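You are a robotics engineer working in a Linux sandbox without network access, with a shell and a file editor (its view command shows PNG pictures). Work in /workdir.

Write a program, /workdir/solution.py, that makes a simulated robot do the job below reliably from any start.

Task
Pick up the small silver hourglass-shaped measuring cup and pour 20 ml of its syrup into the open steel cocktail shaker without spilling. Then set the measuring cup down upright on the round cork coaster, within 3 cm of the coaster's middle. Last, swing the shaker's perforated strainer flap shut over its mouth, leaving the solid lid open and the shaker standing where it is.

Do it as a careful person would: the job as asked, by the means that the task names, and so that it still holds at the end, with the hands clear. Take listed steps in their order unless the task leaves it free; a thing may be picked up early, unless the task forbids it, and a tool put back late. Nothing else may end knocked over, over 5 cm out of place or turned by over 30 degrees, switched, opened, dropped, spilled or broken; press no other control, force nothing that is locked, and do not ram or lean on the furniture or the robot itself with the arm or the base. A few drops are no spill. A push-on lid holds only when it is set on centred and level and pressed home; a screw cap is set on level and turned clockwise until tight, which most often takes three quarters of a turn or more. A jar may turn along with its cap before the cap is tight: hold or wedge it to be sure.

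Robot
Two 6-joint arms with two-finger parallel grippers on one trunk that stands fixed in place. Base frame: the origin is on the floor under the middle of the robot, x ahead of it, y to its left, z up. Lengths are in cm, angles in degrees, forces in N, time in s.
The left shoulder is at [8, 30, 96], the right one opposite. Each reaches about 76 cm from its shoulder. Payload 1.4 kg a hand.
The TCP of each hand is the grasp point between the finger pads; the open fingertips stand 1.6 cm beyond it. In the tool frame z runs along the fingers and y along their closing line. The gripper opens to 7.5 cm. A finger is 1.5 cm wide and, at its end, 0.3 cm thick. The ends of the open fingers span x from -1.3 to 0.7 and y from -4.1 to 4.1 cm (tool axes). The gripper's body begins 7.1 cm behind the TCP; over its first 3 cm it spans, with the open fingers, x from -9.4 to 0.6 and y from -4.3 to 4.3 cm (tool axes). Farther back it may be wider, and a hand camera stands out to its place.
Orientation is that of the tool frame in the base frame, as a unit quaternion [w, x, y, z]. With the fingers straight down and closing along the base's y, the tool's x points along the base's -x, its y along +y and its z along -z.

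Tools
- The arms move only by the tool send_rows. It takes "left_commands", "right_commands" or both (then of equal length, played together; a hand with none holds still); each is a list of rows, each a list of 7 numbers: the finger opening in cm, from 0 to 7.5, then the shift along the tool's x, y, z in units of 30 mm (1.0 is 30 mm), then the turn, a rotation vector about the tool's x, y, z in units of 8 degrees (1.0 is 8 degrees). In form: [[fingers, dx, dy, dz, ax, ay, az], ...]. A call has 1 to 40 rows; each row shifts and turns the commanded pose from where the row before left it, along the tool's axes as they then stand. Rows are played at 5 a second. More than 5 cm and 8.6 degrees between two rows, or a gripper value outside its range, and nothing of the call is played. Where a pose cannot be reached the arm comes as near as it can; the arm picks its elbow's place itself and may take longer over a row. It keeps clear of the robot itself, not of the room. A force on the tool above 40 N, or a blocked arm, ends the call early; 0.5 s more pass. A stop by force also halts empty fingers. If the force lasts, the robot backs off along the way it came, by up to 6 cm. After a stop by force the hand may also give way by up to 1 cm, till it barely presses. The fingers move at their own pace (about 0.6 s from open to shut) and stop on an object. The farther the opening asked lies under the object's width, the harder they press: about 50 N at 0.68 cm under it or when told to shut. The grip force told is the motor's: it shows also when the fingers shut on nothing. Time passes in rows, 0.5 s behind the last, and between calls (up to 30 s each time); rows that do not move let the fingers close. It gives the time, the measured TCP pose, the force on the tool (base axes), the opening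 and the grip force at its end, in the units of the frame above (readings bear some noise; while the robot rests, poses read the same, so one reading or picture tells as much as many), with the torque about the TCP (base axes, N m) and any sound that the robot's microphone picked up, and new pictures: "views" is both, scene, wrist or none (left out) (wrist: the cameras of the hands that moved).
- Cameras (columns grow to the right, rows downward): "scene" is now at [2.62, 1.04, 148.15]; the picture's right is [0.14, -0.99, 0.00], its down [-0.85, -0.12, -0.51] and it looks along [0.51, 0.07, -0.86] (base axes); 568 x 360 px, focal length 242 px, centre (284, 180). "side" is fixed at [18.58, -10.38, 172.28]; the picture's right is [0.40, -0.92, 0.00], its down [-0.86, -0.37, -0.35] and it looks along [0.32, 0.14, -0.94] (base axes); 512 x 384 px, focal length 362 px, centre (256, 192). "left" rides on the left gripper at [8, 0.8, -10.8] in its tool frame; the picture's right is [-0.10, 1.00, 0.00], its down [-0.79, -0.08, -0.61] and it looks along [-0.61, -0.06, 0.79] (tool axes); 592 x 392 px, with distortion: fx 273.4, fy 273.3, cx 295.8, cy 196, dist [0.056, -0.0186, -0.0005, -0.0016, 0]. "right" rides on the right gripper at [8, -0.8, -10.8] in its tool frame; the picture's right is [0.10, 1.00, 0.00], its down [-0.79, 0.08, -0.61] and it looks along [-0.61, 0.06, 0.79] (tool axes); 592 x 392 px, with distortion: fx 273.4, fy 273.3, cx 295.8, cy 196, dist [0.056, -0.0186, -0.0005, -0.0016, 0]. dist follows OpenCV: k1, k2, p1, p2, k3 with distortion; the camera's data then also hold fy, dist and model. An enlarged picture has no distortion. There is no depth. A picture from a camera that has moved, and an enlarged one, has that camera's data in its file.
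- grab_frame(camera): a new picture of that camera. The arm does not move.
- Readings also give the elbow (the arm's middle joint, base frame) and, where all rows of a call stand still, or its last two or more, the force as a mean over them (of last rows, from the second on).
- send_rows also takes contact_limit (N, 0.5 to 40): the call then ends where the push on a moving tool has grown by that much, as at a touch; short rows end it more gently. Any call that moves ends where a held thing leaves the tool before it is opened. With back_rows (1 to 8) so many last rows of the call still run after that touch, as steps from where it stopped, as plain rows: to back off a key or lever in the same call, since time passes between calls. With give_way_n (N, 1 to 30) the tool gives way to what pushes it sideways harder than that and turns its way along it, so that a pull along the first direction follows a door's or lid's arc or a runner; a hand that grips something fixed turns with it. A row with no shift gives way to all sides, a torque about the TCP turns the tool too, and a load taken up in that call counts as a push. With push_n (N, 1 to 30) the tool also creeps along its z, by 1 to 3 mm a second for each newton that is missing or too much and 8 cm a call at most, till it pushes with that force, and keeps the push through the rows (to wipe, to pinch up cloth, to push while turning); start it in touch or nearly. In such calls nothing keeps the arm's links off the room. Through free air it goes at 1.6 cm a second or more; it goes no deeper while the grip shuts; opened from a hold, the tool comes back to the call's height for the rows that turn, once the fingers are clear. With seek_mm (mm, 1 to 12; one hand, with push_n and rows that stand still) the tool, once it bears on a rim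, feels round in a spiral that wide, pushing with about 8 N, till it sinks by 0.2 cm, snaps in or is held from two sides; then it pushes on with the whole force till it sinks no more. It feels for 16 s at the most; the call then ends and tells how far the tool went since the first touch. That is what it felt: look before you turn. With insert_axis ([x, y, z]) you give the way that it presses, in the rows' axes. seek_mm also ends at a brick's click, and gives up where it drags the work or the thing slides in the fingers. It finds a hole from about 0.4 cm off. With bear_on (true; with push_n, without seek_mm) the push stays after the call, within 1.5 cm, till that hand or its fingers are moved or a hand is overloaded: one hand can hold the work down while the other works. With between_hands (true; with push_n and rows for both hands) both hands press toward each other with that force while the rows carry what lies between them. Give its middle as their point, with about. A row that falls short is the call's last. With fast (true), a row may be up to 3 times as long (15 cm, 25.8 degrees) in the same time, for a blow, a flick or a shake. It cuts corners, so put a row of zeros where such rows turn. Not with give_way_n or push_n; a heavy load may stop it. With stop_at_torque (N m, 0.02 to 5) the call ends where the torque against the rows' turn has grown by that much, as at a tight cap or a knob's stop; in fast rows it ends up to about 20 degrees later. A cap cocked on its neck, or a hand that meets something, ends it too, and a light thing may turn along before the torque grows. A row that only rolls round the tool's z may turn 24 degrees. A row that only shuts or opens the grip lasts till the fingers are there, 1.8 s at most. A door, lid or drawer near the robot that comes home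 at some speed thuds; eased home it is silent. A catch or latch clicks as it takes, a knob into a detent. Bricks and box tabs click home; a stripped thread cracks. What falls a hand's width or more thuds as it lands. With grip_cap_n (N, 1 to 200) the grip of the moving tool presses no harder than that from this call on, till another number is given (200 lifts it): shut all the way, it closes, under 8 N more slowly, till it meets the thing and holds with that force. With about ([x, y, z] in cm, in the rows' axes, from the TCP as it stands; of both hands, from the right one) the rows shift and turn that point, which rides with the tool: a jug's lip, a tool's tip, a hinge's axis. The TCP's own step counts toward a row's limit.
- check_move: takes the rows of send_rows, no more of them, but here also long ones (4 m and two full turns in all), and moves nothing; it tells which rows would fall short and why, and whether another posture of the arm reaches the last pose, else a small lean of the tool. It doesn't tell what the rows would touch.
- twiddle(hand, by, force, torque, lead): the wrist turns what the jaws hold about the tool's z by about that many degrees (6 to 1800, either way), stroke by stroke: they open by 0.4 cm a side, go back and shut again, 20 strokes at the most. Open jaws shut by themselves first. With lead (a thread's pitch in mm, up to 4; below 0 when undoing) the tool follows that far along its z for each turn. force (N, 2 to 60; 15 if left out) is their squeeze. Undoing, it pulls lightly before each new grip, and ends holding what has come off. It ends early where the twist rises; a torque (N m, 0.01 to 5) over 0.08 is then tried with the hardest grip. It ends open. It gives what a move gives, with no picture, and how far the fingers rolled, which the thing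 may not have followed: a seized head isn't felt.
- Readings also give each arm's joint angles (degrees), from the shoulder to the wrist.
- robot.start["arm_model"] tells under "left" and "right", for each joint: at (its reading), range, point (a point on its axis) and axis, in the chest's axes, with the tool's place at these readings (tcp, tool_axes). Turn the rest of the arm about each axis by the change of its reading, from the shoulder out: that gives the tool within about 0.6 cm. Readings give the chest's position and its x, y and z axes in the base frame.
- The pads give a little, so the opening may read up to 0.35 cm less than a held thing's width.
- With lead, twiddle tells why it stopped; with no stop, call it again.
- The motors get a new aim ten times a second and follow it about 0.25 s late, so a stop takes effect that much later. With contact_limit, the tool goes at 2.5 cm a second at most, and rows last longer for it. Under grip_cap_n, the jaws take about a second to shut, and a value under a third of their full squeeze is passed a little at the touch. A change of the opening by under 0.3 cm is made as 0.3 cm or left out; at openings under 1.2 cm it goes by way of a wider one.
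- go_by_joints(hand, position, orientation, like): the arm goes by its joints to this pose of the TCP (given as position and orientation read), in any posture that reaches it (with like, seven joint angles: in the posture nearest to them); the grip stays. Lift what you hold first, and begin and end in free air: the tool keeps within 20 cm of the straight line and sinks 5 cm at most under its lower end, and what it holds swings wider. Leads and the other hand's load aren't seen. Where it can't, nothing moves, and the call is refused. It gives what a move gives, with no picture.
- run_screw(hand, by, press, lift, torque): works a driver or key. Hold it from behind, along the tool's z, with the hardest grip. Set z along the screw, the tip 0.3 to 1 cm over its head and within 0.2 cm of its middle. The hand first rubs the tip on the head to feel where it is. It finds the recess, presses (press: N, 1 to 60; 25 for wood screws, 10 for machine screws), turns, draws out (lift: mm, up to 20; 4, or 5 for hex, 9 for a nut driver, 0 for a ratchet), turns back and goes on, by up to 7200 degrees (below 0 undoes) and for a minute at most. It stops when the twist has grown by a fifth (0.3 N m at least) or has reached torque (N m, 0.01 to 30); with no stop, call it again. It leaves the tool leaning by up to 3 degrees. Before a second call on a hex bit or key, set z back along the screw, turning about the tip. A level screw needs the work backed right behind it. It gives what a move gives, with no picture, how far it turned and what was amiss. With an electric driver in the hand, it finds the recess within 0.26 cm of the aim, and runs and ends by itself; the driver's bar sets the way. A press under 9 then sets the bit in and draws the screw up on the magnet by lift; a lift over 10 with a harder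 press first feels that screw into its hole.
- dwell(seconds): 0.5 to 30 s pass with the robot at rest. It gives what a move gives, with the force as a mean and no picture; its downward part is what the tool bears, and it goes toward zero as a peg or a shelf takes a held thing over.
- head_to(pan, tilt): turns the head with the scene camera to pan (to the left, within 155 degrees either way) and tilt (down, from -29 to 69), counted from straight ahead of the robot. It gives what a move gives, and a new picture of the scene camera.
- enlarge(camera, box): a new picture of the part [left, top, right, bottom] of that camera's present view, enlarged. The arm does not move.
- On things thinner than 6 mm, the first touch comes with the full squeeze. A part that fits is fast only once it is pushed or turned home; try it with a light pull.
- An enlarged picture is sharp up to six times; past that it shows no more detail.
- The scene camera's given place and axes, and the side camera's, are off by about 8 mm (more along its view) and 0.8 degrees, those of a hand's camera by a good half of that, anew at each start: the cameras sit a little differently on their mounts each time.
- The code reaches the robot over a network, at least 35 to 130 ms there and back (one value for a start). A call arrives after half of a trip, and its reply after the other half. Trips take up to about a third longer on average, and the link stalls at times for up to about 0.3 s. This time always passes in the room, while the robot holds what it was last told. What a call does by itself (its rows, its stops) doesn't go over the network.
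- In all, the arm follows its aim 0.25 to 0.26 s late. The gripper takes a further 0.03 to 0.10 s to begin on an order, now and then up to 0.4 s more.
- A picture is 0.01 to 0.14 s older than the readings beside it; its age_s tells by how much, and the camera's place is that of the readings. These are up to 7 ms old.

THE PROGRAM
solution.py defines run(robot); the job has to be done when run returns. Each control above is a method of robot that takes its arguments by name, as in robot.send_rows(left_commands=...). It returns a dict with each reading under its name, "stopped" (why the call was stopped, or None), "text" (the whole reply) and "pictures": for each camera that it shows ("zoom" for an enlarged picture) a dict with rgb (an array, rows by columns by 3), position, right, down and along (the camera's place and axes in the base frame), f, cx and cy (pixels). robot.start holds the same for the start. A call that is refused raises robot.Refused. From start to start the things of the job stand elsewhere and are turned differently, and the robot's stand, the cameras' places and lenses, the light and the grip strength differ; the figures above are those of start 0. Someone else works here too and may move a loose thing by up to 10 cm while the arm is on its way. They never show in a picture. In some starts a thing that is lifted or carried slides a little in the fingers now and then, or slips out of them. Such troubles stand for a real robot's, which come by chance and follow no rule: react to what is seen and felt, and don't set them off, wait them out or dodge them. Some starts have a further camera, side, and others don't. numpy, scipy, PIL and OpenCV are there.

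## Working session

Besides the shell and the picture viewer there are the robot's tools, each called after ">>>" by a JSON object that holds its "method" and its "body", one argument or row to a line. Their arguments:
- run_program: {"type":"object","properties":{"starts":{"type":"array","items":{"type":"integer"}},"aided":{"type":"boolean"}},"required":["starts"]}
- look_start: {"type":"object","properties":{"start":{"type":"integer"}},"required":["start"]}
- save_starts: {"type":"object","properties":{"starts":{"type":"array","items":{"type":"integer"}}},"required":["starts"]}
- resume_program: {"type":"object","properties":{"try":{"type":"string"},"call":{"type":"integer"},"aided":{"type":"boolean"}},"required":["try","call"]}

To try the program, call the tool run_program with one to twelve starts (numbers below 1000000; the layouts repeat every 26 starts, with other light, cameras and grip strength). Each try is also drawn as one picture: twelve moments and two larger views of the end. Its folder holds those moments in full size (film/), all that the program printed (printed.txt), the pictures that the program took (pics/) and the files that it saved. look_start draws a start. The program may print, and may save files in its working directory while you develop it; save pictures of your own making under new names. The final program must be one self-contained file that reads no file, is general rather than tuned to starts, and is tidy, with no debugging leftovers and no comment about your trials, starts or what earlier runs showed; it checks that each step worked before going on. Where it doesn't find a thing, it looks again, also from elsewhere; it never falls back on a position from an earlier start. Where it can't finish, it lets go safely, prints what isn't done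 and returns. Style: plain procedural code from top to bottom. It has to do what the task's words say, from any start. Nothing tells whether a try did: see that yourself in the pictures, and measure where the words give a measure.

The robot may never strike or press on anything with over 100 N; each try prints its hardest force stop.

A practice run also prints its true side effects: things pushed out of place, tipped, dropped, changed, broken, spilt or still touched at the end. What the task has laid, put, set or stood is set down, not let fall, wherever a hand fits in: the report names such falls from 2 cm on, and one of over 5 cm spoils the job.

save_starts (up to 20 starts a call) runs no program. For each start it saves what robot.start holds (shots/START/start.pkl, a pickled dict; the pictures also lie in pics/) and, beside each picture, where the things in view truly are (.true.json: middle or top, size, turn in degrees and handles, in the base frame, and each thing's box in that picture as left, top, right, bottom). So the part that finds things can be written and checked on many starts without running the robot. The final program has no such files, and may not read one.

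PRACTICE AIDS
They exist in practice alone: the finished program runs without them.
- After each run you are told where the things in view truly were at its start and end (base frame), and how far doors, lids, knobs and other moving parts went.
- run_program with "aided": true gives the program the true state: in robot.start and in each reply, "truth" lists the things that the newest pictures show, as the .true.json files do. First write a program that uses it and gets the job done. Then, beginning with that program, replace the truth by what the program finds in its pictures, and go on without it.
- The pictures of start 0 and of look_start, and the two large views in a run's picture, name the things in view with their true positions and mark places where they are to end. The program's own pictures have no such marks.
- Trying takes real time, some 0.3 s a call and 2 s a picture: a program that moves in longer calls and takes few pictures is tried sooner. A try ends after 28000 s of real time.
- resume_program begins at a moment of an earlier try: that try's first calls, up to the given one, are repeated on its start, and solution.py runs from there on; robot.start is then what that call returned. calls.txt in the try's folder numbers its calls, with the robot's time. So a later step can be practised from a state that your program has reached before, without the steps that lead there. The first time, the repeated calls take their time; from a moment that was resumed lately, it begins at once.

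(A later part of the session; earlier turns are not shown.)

```bash
cd /workdir && ls && wc -l parts/*.py && cat parts/70_job.py
```

```text
__pycache__
build.sh
cal_ref.txt
dbg.py
dev.py
e.py
e10.py
e11.py
e12.py
e13.py
e14.py
e15.py
e16.py
e17.py
e9.py
ecommon.py
ed.py
em.pkl
exp_common.py
final.sh
finals.pkl
fresh.py
fs.txt
layouts.py
lev.pkl
lib0.py
log.py
lv.py
mk.sh
mont.py
o1.txt
o2.txt
o3.txt
o4.txt
parts
parts_v1
parts_v10
parts_v2
parts_v3
parts_v4
parts_v5
parts_v6
parts_v7
parts_v8
parts_v9
pics
plan_test.py
pt2.py
q1.pkl
q2.pkl
runs
scenes.pkl
shaker.json
shfit.py
shots
sights.pkl
sm.py
solution.py
solution_030.py
solution_033.py
solution_037.py
solution_038.py
solution_039.py
solution_040.py
solution_046.py
start0
summ.py
t1.py
t10.py
t100.py
t101.py
t102.py
t103.py
t104.py
t105.py
t106.py
t107.py
t11.py
t12.py
t13.py
t14.py
t15.py
t16.py
t17.py
t18.py
t19.py
t2.py
t20.py
t21.py
t22.py
t23.py
t24.py
t25.py
t26.py
t27.py
t28.py
t29.py
t3.py
t30-r.py
t30.py
t31.py
t32.py
t33.py
t34.py
t35.py
t36.py
t37.py
t38.py
t39.py
t4.py
t40.py
t41.py
t42.py
t43.py
t44.py
t45.py
t46.py
t47.py
t48.py
t49.py
t5.py
t50.py
t51.py
t52.py
t53.py
t54.py
t55.py
t56.py
t57.py
t58.py
t59.py
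t6.py
t60.py
t61.py
t62.py
t63.py
t64.py
t65.py
t66.py
t67.py
t68.py
t69.py
t7.py
t70.py
t71.py
t72.py
t73.py
t74.py
t75.py
t76.py
t77.py
t78.py
t79.py
t8.py
t80.py
t81.py
t82.py
t83.py
t84.py
t85.py
t86.py
t87.py
t88.py
t89.py
t90.py
t91.py
t92.py
t93.py
t94.py
t95.py
t96.py
t97.py
t98.py
t99.py
tab.py
unused.py
v
vis.py
x1.py
x10.py
x11.py
x12.py
x13.py
x2.py
x3.py
x4.py
x5.py
x6.py
x7.py
x8.py
x9.py
xg.py
   94 parts/00_head.py
   83 parts/10_geometry.py
  324 parts/20_vision.py
  125 parts/30_arm.py
  136 parts/40_model.py
  286 parts/50_survey.py
  275 parts/60_plan.py
  426 parts/70_job.py
 1749 total
# ---------------------------------------------------------------- the steps of the job


def travel(robot, arm, scene, goal, least=-0.1):
    """Go to a pose by a clear way. If the arm is stopped, its way back is the last stretch that it came."""
    rating, route, path = plan_route(arm, scene, goal)
    LOG("route", rating, len(route), goal)
    if rating < least:
        raise Trouble(f"the {arm['hand']} hand has no clear way")
    arm["lead"], arm["way_back"] = ORIGIN, []
    try:
        move(robot, arm, route, step=3.0 if arm["cup"] is None else 2.0)
    except Trouble:
        reached = np.argmin([np.linalg.norm(pose[0] - arm["pose"][0]) for pose in path])
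        arm["way_back"] = path[:reached][::-1][:4]
        raise
    if arm["adrift"]:
        regain_aim(robot, arm)


def park(robot, arm, scene):
    goal = parked(arm["hand"])
    if np.linalg.norm(arm["pose"][0] - goal[0]) > 3:
        travel(robot, arm, scene, goal, -0.25)


def find_things(robot, arms, scene):
    """Find the things with the head's camera and, where that fails, from the parked hands. The glass may be lacking."""
    found = look_over(robot, scene, THINGS)
    missing = {name for name in THINGS if name not in (scene if name == "glass" else found)}
    for take in [partial(head_picture, robot, scene)] + [partial(hand_picture, robot, arm) for arm in arms.values()]:
        if missing:
            afresh = {key: value for key, value in scene.items() if key not in missing}
            missing -= set(survey(take, afresh, [name for name in THINGS if name in missing]))
            scene.update(afresh)
    if missing - {"glass"}:
        raise Trouble(f"can't find the {' or the '.join(missing)}")


def undisturbed(robot, arm, scene, names):
    """Check that nobody has moved the things. Gives the names of those that the head's camera sees."""
    found = look_over(robot, dict(scene), names, arm)
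    for name, distance in found.items():
        if distance > MOVED:
            raise Trouble(f"the {name} has been moved")
    return found


def confirm(robot, arm, scene, name):
    """On arriving before a thing: see that all stands as planned, and take its exact place from the hand."""
    seen_from_above = name in undisturbed(robot, arm, scene, standing(scene))
    if not (sight(robot, arm, scene, name, 4.0) or seen_from_above and sight(robot, arm, scene, name, 7.0)):
        raise Trouble(f"the hand's camera doesn't find the {name}")


def watch_shaker(robot, arm, scene):
    """Close to the shaker: see that it is still there, with whichever camera has it in view."""
    seen_from_above = undisturbed(robot, arm, scene, ["shaker"])
    if not (sight(robot, arm, scene, "shaker", 2.0) or seen_from_above) and should_show(arm, scene, "shaker"):
        raise Trouble("the shaker has gone from before the hand")


def pick_up(robot, arm, scene, way, yaw):
    def at_cup(*offset):
        return beside(scene["cup"], wanted_grip(way), yaw, *offset)

    set_fingers(robot, arm, 7.5)
    travel(robot, arm, scene, at_cup(*STAND_OFF[-1]))
    confirm(robot, arm, scene, "cup")
    for k in 1, 0:
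        arm["way_back"] = [at_cup(*offset) for offset in STAND_OFF[k:]]
        go_to(robot, arm, at_cup(*STAND_OFF[k]), within=0.35, angle=1.5)
        if not sight(robot, arm, scene, "cup", 1.5):
            raise Trouble("the cup has gone from before the fingers")
    go_to(robot, arm, at_cup(), 0.8, within=0.2, angle=1.2)
    set_fingers(robot, arm, 0.0, 8, grip_cap_n=GRIP_FORCE)
    if abs(arm["width"] - way[2]) > 0.65:
        set_fingers(robot, arm, 7.5)
        raise Trouble("the fingers haven't closed on the cup as they should")
    lifted, cup = at_cup(0, LIFTS[0]), scene.pop("cup")
    arm.update(cup=compose(inverse(arm["pose"]), cup), way=way, held_width=arm["width"], lean=cup[1][:, 2] @ turn(yaw * UP),
               most_lean=7, way_back=[])
    go_to(robot, arm, lifted, 0.8, within=0.4, angle=1.5)
    check_grip(robot, arm)


def upright(arm, place, yaw):
    """The pose of a cup that stands at a place, in the terms of this hand's readings."""
    return place, leaning_to(turn(yaw * UP) @ arm["lean"])


def standing_grip(arm):
    """The grip on the cup. If it has swung in the fingers, it may lean a little to keep the hand's camera up."""
    grip = grip_of(arm["cup"])
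    short = np.clip(arm["way"][1] - 3 - (angle_between(grip[1][:, 2], UP) - 90), 0, arm["most_lean"])
    return compose((np.zeros(3), turn(short * LEFT)), grip)


def holding_over(arm, place, yaw, lift):
    return beside(upright(arm, place, yaw), standing_grip(arm), yaw, 0, lift)


def centre_over_coaster(robot, arm, scene, yaw):
    """Bring the held cup over the coaster's middle as the hand sees it. Gives the place below it: the bare top if no cork shows."""
    for _ in range(3):
        last = scene["coaster"][0]
        pic = masked(hand_picture(robot, arm, round_about("coaster", last, 4)), arm["pose"], in_the_way(arm))
        place, match = fit_cork(pic, last)
        LOG("cork", place - last, match, pic, coaster_outline, (place, np.eye(3)))
        if match < 0.6:
            return last - COASTER_HEIGHT * UP
        if np.linalg.norm(place - last) > 4.5:
            scene["coaster"] = shifted(scene["coaster"], (place - last) * [1, 1, 0])
            raise Trouble("the coaster has been moved")
        shift_scene(scene, place - last)
        go_to(robot, arm, holding_over(arm, place, yaw, HOVER), within=0.4)
        if np.linalg.norm(place - last) < 1.5:
            break
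    return place


def set_down(robot, arm, scene, place, yaw):
    """Lower the cup, which is held over a place, till it stands; let go and draw back."""
    go_to(robot, arm, holding_over(arm, place, yaw, HOVER), within=0.4)
    if np.linalg.norm(place - scene["coaster"][0]) < COASTER_RADIUS:
        place = centre_over_coaster(robot, arm, scene, yaw)
    press_down(robot, arm, holding_over(arm, place, yaw, 0)[0][2])
    scene["cup"], grip = upright(arm, compose(arm["pose"], arm["cup"])[0], yaw), standing_grip(arm)
    arm.update(cup=None, way_back=[beside(scene["cup"], grip, yaw, *offset) for offset in STAND_OFF])
    set_fingers(robot, arm, 7.5)
    back_out(robot, arm)
    park(robot, arm, scene)


def back_out(robot, arm):
    way_back, arm["way_back"] = arm["way_back"], []
    if way_back:
        move(robot, arm, way_back, 1.2, 4.0)


def shift_cup(robot, arms, scene, goal):
    """Move the standing cup to another place. Held by its rim, it goes low over the top, so that it can't fall far."""
    plans = {hand: plan_carry(hand, scene, scene["cup"][0], goal) for hand in SIDE}
    hand = min(plans, key=lambda hand: plans[hand][0])
    (cost, stops), arm, offset = plans[hand], arms[hand], scene["offset"]
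    LOG("carry", hand, cost, len(stops), max(stop[1] for stop in stops), stops[0][2], stops[-1][2])
    if cost > 40:
        raise Trouble("there is no clear way for the cup")
    pick_up(robot, arm, scene, RIM, stops[0][2])
    for k, (place, lift, yaw) in enumerate(stops[1:], 2):
        place = place + scene["offset"] - offset
        go_to(robot, arm, holding_over(arm, place, yaw, lift), 1.0, within=0.6, angle=2.0)
        check_grip(robot, arm)
        if grip_of(arm["cup"])[0][2] > RIM[0][2] + 1.5 and k < len(stops):
            raise Trouble("the cup slides in the fingers")
        if k % 3 == (len(stops) - 2) % 3:
            undisturbed(robot, arm, scene, standing(scene))
    set_down(robot, arm, scene, place, yaw)
    find_things(robot, arms, scene)


def cup_content(robot, scene, most):
    """The syrup in the standing cup, in ml and no more than given, as the head's camera sees it; None if it doesn't show."""
    volumes, cup = [], scene["cup"]
    for _ in range(3):
        pic = head_picture(robot, scene, round_about("cup", cup[0]))
        cup, quality = locate(pic, cup_outline, cup, 0.5, 0.5, [0.5, 0.5, 0.01])
        level, strength = syrup_level(pic, cup, np.interp(most, VOLUMES, LEVELS))
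        LOG("level", level, strength, quality, pic, cup_outline, cup)
        if quality > 0.4 and strength > 0.2:
            volumes.append(np.interp(level, LEVELS, VOLUMES))
    return np.median(volumes) if volumes else None


def tipped(arm, scene, plan, tilt):
    return pouring(scene["shaker"], grip_of(arm["cup"]), *plan[:3], tilt, np.interp(tilt, POUR_TILTS, plan[3]))


def pour(robot, arm, scene, tilt):
    """Tip the cup over the shaker's mouth up to a tilt against the shaker's axis, as the first and fullest views give it."""
    plan = plan_pour(arm["hand"], scene, grip_of(arm["cup"]))[1]
    target = placed(scene["shaker"], shaker_outline(np.array([0, 0, 50.0]))[0][::6])
    travel(robot, arm, scene, plan_view(arm, scene, target, [0], tipped(arm, scene, plan, 0)))
    check_grip(robot, arm)
    confirm(robot, arm, scene, "shaker")
    rating, plan = plan_pour(arm["hand"], scene, grip_of(arm["cup"]))
    LOG("pour", rating, np.hstack(plan))
    if rating < -0.15:
        raise Trouble("the shaker is out of reach")
    travel(robot, arm, scene, tipped(arm, scene, plan, 0))
    check_grip(robot, arm)
    if grip_of(arm["cup"])[0][0] < WAIST[0][0] - 1.6:
        raise Trouble("the cup slides toward the fingertips")
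    now, uprights = 0, [scene["shaker"][1][:, 2]]
    for stop, angle in (POUR_TILTS[1], 4.0), (40, 1.5), (tilt - 8, 1.5), (tilt - 1.5, 1.2):
        arm["way_back"] = [tipped(arm, scene, plan, t) for t in np.linspace(now, 0, 6)]
        move(robot, arm, [tipped(arm, scene, plan, t) for t in np.linspace(now, stop, 5)[1:]], 0.8, angle)
        now = stop
        check_grip(robot, arm)
        LOG("stream", stream_merit(grip_of(arm["cup"]), plan[1], now))
        if stream_merit(grip_of(arm["cup"]), plan[1], now) < -0.1:
            raise Trouble("the cup has slid so that the syrup would run onto a finger")
        watch_shaker(robot, arm, scene)
        uprights.append(scene["shaker"][1][:, 2])
        scene["shaker"] = stood_along(scene["shaker"], np.mean(uprights[:3], 0))
        go_to(robot, arm, tipped(arm, scene, plan, now), within=0.5, angle=1.5)
        LOG("tilt", now, angle_between(compose(arm["pose"], arm["cup"])[1][:, 2], scene["shaker"][1][:, 2]))
    go_to(robot, arm, tipped(arm, scene, plan, tilt), within=0.6, angle=0.7)
    play(robot, arm, [arm["aim"]] * 20)
    check_grip(robot, arm)
    LOG("tilt", tilt, angle_between(compose(arm["pose"], arm["cup"])[1][:, 2], scene["shaker"][1][:, 2]))
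    arm["way_back"] = [tipped(arm, scene, plan, t) for t in np.linspace(tilt, 0, 8)[1:]]


def read_opening(robot, scene):
    """Measure the strainer's angle with the head's camera."""
    pic = head_picture(robot, scene, ball(scene["shaker"][0] + 2 * UP, 10))
    shaker, _ = locate(pic, outline_of(scene, "shaker"), scene["shaker"], 1.0, 1.0, [1, 1, 2])
    angle, score = strainer_angle(pic, shaker)
    LOG("opening", angle, score, pic, lambda eye: shaker_outline(eye, angle), shaker)
    if score < 0.15:
        raise Trouble("the strainer doesn't show")
    scene["opening"] = angle


def push_strainer(robot, arms, scene):
    """One stroke of the shut fingers that swings the strainer toward the mouth. It thuds as it comes home, else it is pressed harder."""
    plans = {hand: plan_push(hand, scene) for hand in SIDE}
    hand = min(plans, key=lambda hand: plans[hand][0])
    arm = arms[hand]
    set_fingers(robot, arm, 0.0, 6)
    target = placed(scene["shaker"], shaker_outline(np.array([0, 0, 50.0]), scene["opening"])[0][::6])
    travel(robot, arm, scene, plan_view(arm, scene, target, [0, 10, 20], plans[hand][1][0]))
    confirm(robot, arm, scene, "shaker")
    cost, poses, end = plan_push(hand, scene)
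    LOG("push", hand, cost, end, *DBG)
    if cost > 25:
        raise Trouble("the strainer is out of reach")
    poses = [plan_clearing(hand, scene, poses[0]), *poses, plan_clearing(hand, dict(scene, opening=end), poses[-1])]
    stroke = [compose(inverse(scene["shaker"]), pose) for pose in poses]
    travel(robot, arm, scene, poses[0])
    trim(robot, arm, poses[0], 0.4)
    watch_shaker(robot, arm, scene)
    poses, arm["thud"] = [compose(scene["shaker"], pose) for pose in stroke], False
    for k, opening in enumerate([scene["opening"], *np.linspace(scene["opening"], end, len(poses) - 4)], 1):
        arm["way_back"] = poses[:k][::-1]
        go_to(robot, arm, poses[k], 0.8, within=0.35, angle=2.0)
        scene["opening"] = opening
    if end == 0:
        press_down(robot, arm, poses[-3][0][2], 1.2)
        if not arm["thud"]:
            press_down(robot, arm, poses[-3][0][2], 2.5)
    arm["way_back"] = []
    move(robot, arm, poses[-2:], step=0.8)
    park(robot, arm, scene)


def stand_at_edge(robot, arm, scene):
    """Leave the cup, which is held by its waist, near the worktop's edge; it leans no more than it must for that."""
    def rating():
        return stand_ratings(arm["hand"], scene, place, standing_grip(arm))[YAWS == yaw]

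    for most_lean in 7, 11, 15:
        arm["most_lean"] = most_lean
        options = [(cost + cost_of(plan_route(arm, scene, holding_over(arm, *spot, 7))[0]), *spot)
                   for cost, *spot in edge_spots(arm["hand"], scene, standing_grip(arm), scene["coaster"][0])[:8]]
        if any(option[0] < 10 for option in options):
            break
    place, yaw = best_spot(options)
    planned = rating()
    travel(robot, arm, scene, holding_over(arm, place, yaw, 7))
    check_grip(robot, arm)
    if rating() < min(planned, 0) - 0.1:
        raise Trouble("the cup has swung in the fingers")
    undisturbed(robot, arm, scene, standing(scene))
    set_down(robot, arm, scene, place, yaw)


def stand_nearby(robot, arm, scene):
    """Leave the cup, which is held by its rim, as near as may be, at a place from which it can be taken again."""
    def cost(place):
        carrying = between(holding_over(arm, here, yaw, lift), holding_over(arm, place, yaw, LIFTS[0]), 2.0, 9.0)
        taking = [beside((place, np.eye(3)), wanted_grip(RIM), yaw, *offset) for offset in ((0, 0), *STAND_OFF)]
        rating = min(merit(arm["hand"], poses, scene, hand_points(7.5, cup), (1.2, 5.0), ("cup", "top")).min()
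                     for poses, cup in ((carrying, arm["cup"]), (taking, None)))
        return 3 * cost_of(rating) + 0.25 * np.linalg.norm(place - here) + 2 * (not in_the_open(scene, place))

    yaw, foot = azimuth_of(arm["pose"][1][:, 2]), compose(arm["pose"], arm["cup"])[0]
    here = np.r_[foot[:2], scene["top"][0][2]]
    lift = max(LIFTS[0], foot[2] - here[2])
    spots = here + grid(span(12, 2), span(12, 2), [0.0])
    on_top = (np.abs(placed(inverse(scene["top"]), spots)[:, :2]) < np.subtract(TOP_HALF, 4)).all(1)
    place = min([*spots[on_top & off_coaster(scene, spots)], scene["coaster"][0]], key=cost)
    LOG("nearby", here, place, cost(place))
    if np.linalg.norm(place - here) > 1:
        go_to(robot, arm, holding_over(arm, here, yaw, lift), 0.8, within=0.6)
        move(robot, arm, [holding_over(arm, place, yaw, lift)], 1.0)
    set_down(robot, arm, scene, place, yaw)


def take_by_waist(robot, arms, scene):
    """Pick the cup up with a hand that can pour from it, after moving it near the worktop's edge if need be."""
    grip = wanted_grip(WAIST)
    hand = max(SIDE, key=lambda hand: min(plan_pour(hand, scene, grip)[0], 0.45) + 0.01 * SIDE[hand])
    if plan_stand(hand, scene, scene["cup"][0], grip)[0] < 0.2:
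        shift_cup(robot, arms, scene, best_spot(edge_spots(hand, scene, grip, scene["cup"][0]))[0])
    rating, yaw = plan_stand(hand, scene, scene["cup"][0], grip)
    LOG("waist", hand, rating, yaw)
    if rating < -0.1:
        raise Trouble("the cup's waist is out of reach")
    pick_up(robot, arms[hand], scene, WAIST, yaw)
    return arms[hand]


def pour_dose(robot, arms, scene, job):
    """Pour till the cup has lost the dose. Each further pour tips it farther, by what is still missing.

    Where the syrup doesn't show, the cup is moved for another look: into the open or, after a pour, onto the coaster.
    """
    for _ in range(4):
        content = cup_content(robot, scene, job["full"] - DOSE + 7 if "aim" in job else VOLUMES[-1])
        LOG("content", content, job)
        if content is None:
            if "aim" not in job:
                shift_cup(robot, arms, scene, best_spot(edge_spots("left", scene, wanted_grip(WAIST), scene["cup"][0]))[0])
            elif off_centre(scene) > COASTER_RADIUS:
                shift_cup(robot, arms, scene, scene["coaster"][0])
            else:
                return
            continue
        if "full" not in job and content < DOSE - 2:
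            raise Trouble("the cup holds too little syrup")
        keep = max(job.get("full", content) - DOSE, 0)
        if content < keep + 1.1:
            job["poured"] = job["full"] - content
            print(f"Poured {job['poured']:.1f} ml of {job['full']:.1f} ml.")
            return
        arm = take_by_waist(robot, arms, scene)
        job.setdefault("full", content)
        aim = job["aim"] - 0.8 * (content - keep) if "aim" in job else keep
        pour(robot, arm, scene, np.interp(aim, KEPT, KEPT_TILTS))
        job["aim"] = aim
        back_out(robot, arm)
        stand_at_edge(robot, arm, scene)
        find_things(robot, arms, scene)
    raise Trouble("the dose isn't reached")


def off_centre(scene):
    return np.linalg.norm((scene["cup"][0] - scene["coaster"][0])[:2])


def leave_cup(robot, arms, scene, job):
    for _ in range(3):
        if off_centre(scene) > job.get("leeway", 2.0):
            shift_cup(robot, arms, scene, scene["coaster"][0])
    if off_centre(scene) > job.setdefault("leeway", 2.6):
        raise Trouble("the cup stands off the coaster's middle")


def shut_strainer(robot, arms, scene, job):
    read_opening(robot, scene)
    for _ in range(3):
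        if scene["opening"] > 3:
            push_strainer(robot, arms, scene)
            read_opening(robot, scene)
    if scene["opening"] > 3:
        raise Trouble("the strainer still stands open")


def check_cup(robot, arms, scene, job):
    look_over(robot, scene, ["coaster", "cup"])
    if off_centre(scene) > job["leeway"]:
        raise Trouble("the cup no longer stands in the coaster's middle")


def recover(robot, arms, scene):
    """After a trouble: back out of any tight place, stand the cup on the worktop, clear the view and forget the hands' sightings."""
    for hand, arm in arms.items():
        scene["mishaps"].append((hand, arm["pose"]))
        if arm["cup"] is not None and robot.dwell(seconds=1.0)[hand + "_gripper_width"] < LOST_WIDTH:
            arm.update(cup=None, way_back=arm["way_back"] or [shifted(arm["pose"], 6 * UP)])
        back_out(robot, arm)
        if arm["cup"] is not None:
            look_over(robot, scene, standing(scene), arm)
            (stand_at_edge if arm["way"] == WAIST else stand_nearby)(robot, arm, scene)
        park(robot, arm, scene)
    shift_scene(scene, np.r_[-scene["offset"][:2], TOP_HEIGHT - scene["top"][0][2]])


def get_bearings(robot, arms):
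    """Clear the view, find the worktop and the things on it, and set the arms' readings right by them."""
    for hand, arm in arms.items():
        move(robot, arm, [parked(hand)], step=3.0)
    scene = find_top(robot)
    look_over(robot, scene, THINGS)
    for arm in arms.values():
        calibrate(robot, arm, scene)
    return scene


def run(robot):
    """After a trouble the steps go on from the pouring or, once that is done, from the coaster."""
    arms = {hand: new_arm(robot, hand) for hand in SIDE}
    steps = [(pour_dose, "pouring 20 ml"), (leave_cup, "setting the cup on the coaster"), (shut_strainer, "shutting the strainer"),
             (check_cup, "seeing that the cup is still on the coaster")]
    scene, job, step = None, {}, 0
    for attempts_left in range(23, -1, -1):
        try:
            if scene is None:
                scene = get_bearings(robot, arms)
            else:
                recover(robot, arms, scene)
            if attempts_left < 2:
                break
            find_things(robot, arms, scene)
            for step in range(min(step, 1), len(steps)):
                steps[step][0](robot, arms, scene, job)
            step = len(steps)
            break
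        except (Trouble, robot.Refused) as trouble:
            print(f"Trouble: {trouble}")
            LOG("TROUBLE", trouble)
    dose_is_off = abs(job.get("poured", 0) - DOSE) > 2.5
    undone = [text for k, (_, text) in enumerate(steps) if k >= step or k == 0 and dose_is_off]
    print("Not done or not confirmed: " + ", ".join(undone) if undone else "Done.")
```

```bash
cd /workdir && cat parts/30_arm.py
```

```text
# ---------------------------------------------------------------- moving


def read_pose(reply, hand):
    w, x, y, z = reply[hand + "_orientation"]
    return np.array(reply[hand + "_position"], float), Rotation.from_quat([x, y, z, w]).as_matrix()


def new_arm(robot, hand):
    """What is known of an arm. Its camera's true seat is taken from where the fingers show."""
    pose = read_pose(robot.start, hand)
    view = moved_camera(robot.start["pictures"][hand], inverse(pose))
    seat, quality = locate(dict(view), finger_outline(hand), ORIGIN, 1.6, 3.0, [0.3] * 3)
    return {"hand": hand, "aim": pose, "read": pose, "pose": pose, "lead": ORIGIN, "joint_errors": np.zeros(6),
            "opening": 7.5, "width": 7.5, "cup": None, "way_back": [], "adrift": False, "thud": False,
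            "view": view, "seat": inverse(seat) if quality > 0.45 else ORIGIN}


def joint_motions(hand, pose):
    """How the tool shifts and turns at a pose, for one degree of each joint."""
    wrist, knuckle, *_, elbow = posture(hand, pose[0][None], pose[1][None])[1][0]
    out, z = unit((wrist - shoulder_of(hand)) * [1, 1, 0]), pose[1][:, 2]
    left = np.cross(UP, out)
    axes = np.array([UP, left, left, left, unit(np.cross(left, z)), z])
    points = np.array([shoulder_of(hand), shoulder_of(hand) + 2 * out, elbow, knuckle, wrist, wrist])
    return np.vstack([np.radians(np.cross(axes, pose[0] - points)).T, axes.T])


def true_pose(arm, reading):
    error = joint_motions(arm["hand"], reading) @ arm["joint_errors"]
    return reading[0] + error[:3], turn(error[3:]) @ reading[1]


def reading_for(arm, pose):
    """What the arm reads when its tool is truly at a pose."""
    reading = pose
    for _ in range(3):
        error = joint_motions(arm["hand"], reading) @ arm["joint_errors"]
        reading = pose[0] - error[:3], turn(-error[3:]) @ pose[1]
    return reading


def rows_along(start, poses, opening):
    rows = []
    for pose in poses:
        shift, twist = (pose[0] - start[0]) @ start[1], turn_between(start[1], pose[1])
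        rows.append([float(v) for v in (opening, *(shift / 3), *(twist / 8))])
        start = pose
    return rows


def play(robot, arm, poses, **options):
    """Go through poses, one a row, and check that the arm got there."""
    hand = arm["hand"]
    for first in range(0, len(poses), 40):
        aim = poses[first:first + 40][-1]
        readings = [reading_for(arm, pose) for pose in poses[first:first + 40]]
        rows = rows_along(reading_for(arm, arm["aim"]), readings, arm["opening"])
        reply = robot.send_rows(**{hand + "_commands": rows}, **options)
        arm.update(aim=aim, read=read_pose(reply, hand), width=reply[hand + "_gripper_width"], joints=reply[hand + "_joint angles"])
        arm.update(pose=true_pose(arm, arm["read"]), thud=arm["thud"] or "heard: thud" in reply["text"])
        LOG("rows", hand, len(rows), reply, arm)
        stop, miss = reply["stopped"] or "", np.linalg.norm(arm["pose"][0] - aim[0])
        if stop or "out of reach" in reply["text"]:
            arm.update(aim=arm["pose"], lead=ORIGIN, adrift=True)
        stuck_by_friction = "blocked;" in stop and miss < 2.5 and np.linalg.norm(reply[hand + "_contact_force"]) < 8
        if stop and not stuck_by_friction or miss > 4.5 or np.linalg.norm(turn_between(arm["pose"][1], aim[1])) > 9:
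            raise Trouble(f"the {hand} arm didn't get through: {stop or 'it fell short'}")


def regain_aim(robot, arm):
    """After a stop or a pose out of reach, the arm's aim is known only roughly. In free air, set it anew."""
    hand, (position, axes) = arm["hand"], reading_for(arm, arm["aim"])
    x, y, z, w = Rotation.from_matrix(axes).as_quat().tolist()
    arm["adrift"] = False
    robot.go_by_joints(hand=hand, position=position.tolist(), orientation=[w, x, y, z], like=arm["joints"])
    play(robot, arm, [arm["aim"]])


def move(robot, arm, waypoints, step=2.0, angle=6.0, rest=1):
    """Go on straight lines through waypoints, with a gentle start and stop. The aim leads as last trimmed."""
    poses = [arm["aim"]]
    for p, R in waypoints:
        poses += between(poses[-1], (p + arm["lead"][0], arm["lead"][1] @ R), step / 4, angle / 4)
    marks, last = [0], len(poses) - 1
    while marks[-1] < last:
        marks.append(marks[-1] + min(4, len(marks), (last - marks[-1] + 2) // 2, last - marks[-1]))
    play(robot, arm, [poses[k] for k in marks[1:]] + poses[-1:] * rest)


def trim(robot, arm, goal, within=0.25, angle=1.0):
    """Let the aim lead by as much as the soft joints leave the hand short of its goal."""
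    for _ in range(4):
        miss, twist = goal[0] - arm["pose"][0], goal[1] @ turn_between(arm["pose"][1], goal[1])
        if np.linalg.norm(miss) < within and np.linalg.norm(twist) < angle:
            return
        lead = arm["lead"][0] + 0.8 * miss, turn_between(np.eye(3), arm["lead"][1]) + 0.8 * twist
        arm["lead"] = np.clip(lead[0], -1.8, 1.8), turn(np.clip(lead[1], -3, 3))
        move(robot, arm, [goal])


def go_to(robot, arm, goal, step=1.2, **exactness):
    move(robot, arm, [goal], step)
    trim(robot, arm, goal, **exactness)


def press_down(robot, arm, height, behind=0.55):
    """Sink in small steps till the hand stays so far behind its aim; that should be with the TCP near this height."""
    heights = [arm["pose"][0][2]]
    while heights[-1] > height - 2.0:
        play(robot, arm, [shifted(arm["aim"], -0.3 * UP)] * 2)
        heights.append(arm["pose"][0][2])
        lag = heights[-1] - arm["aim"][0][2]
        if len(heights) > 3 and heights[-4] - heights[-1] < 0.3 and lag > max(behind, 1.5 * (heights[-1] > height + 0.7)):
            LOG("pressed", np.array(heights) - height)
            return play(robot, arm, [shifted(arm["aim"], 0.7 * lag * UP)] * 2)
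    raise Trouble("the hand found nothing to bear on")


def set_fingers(robot, arm, opening, rows=4, **options):
    if opening != arm["opening"]:
        arm["opening"] = opening
        play(robot, arm, [arm["aim"]] * rows, **options)
```

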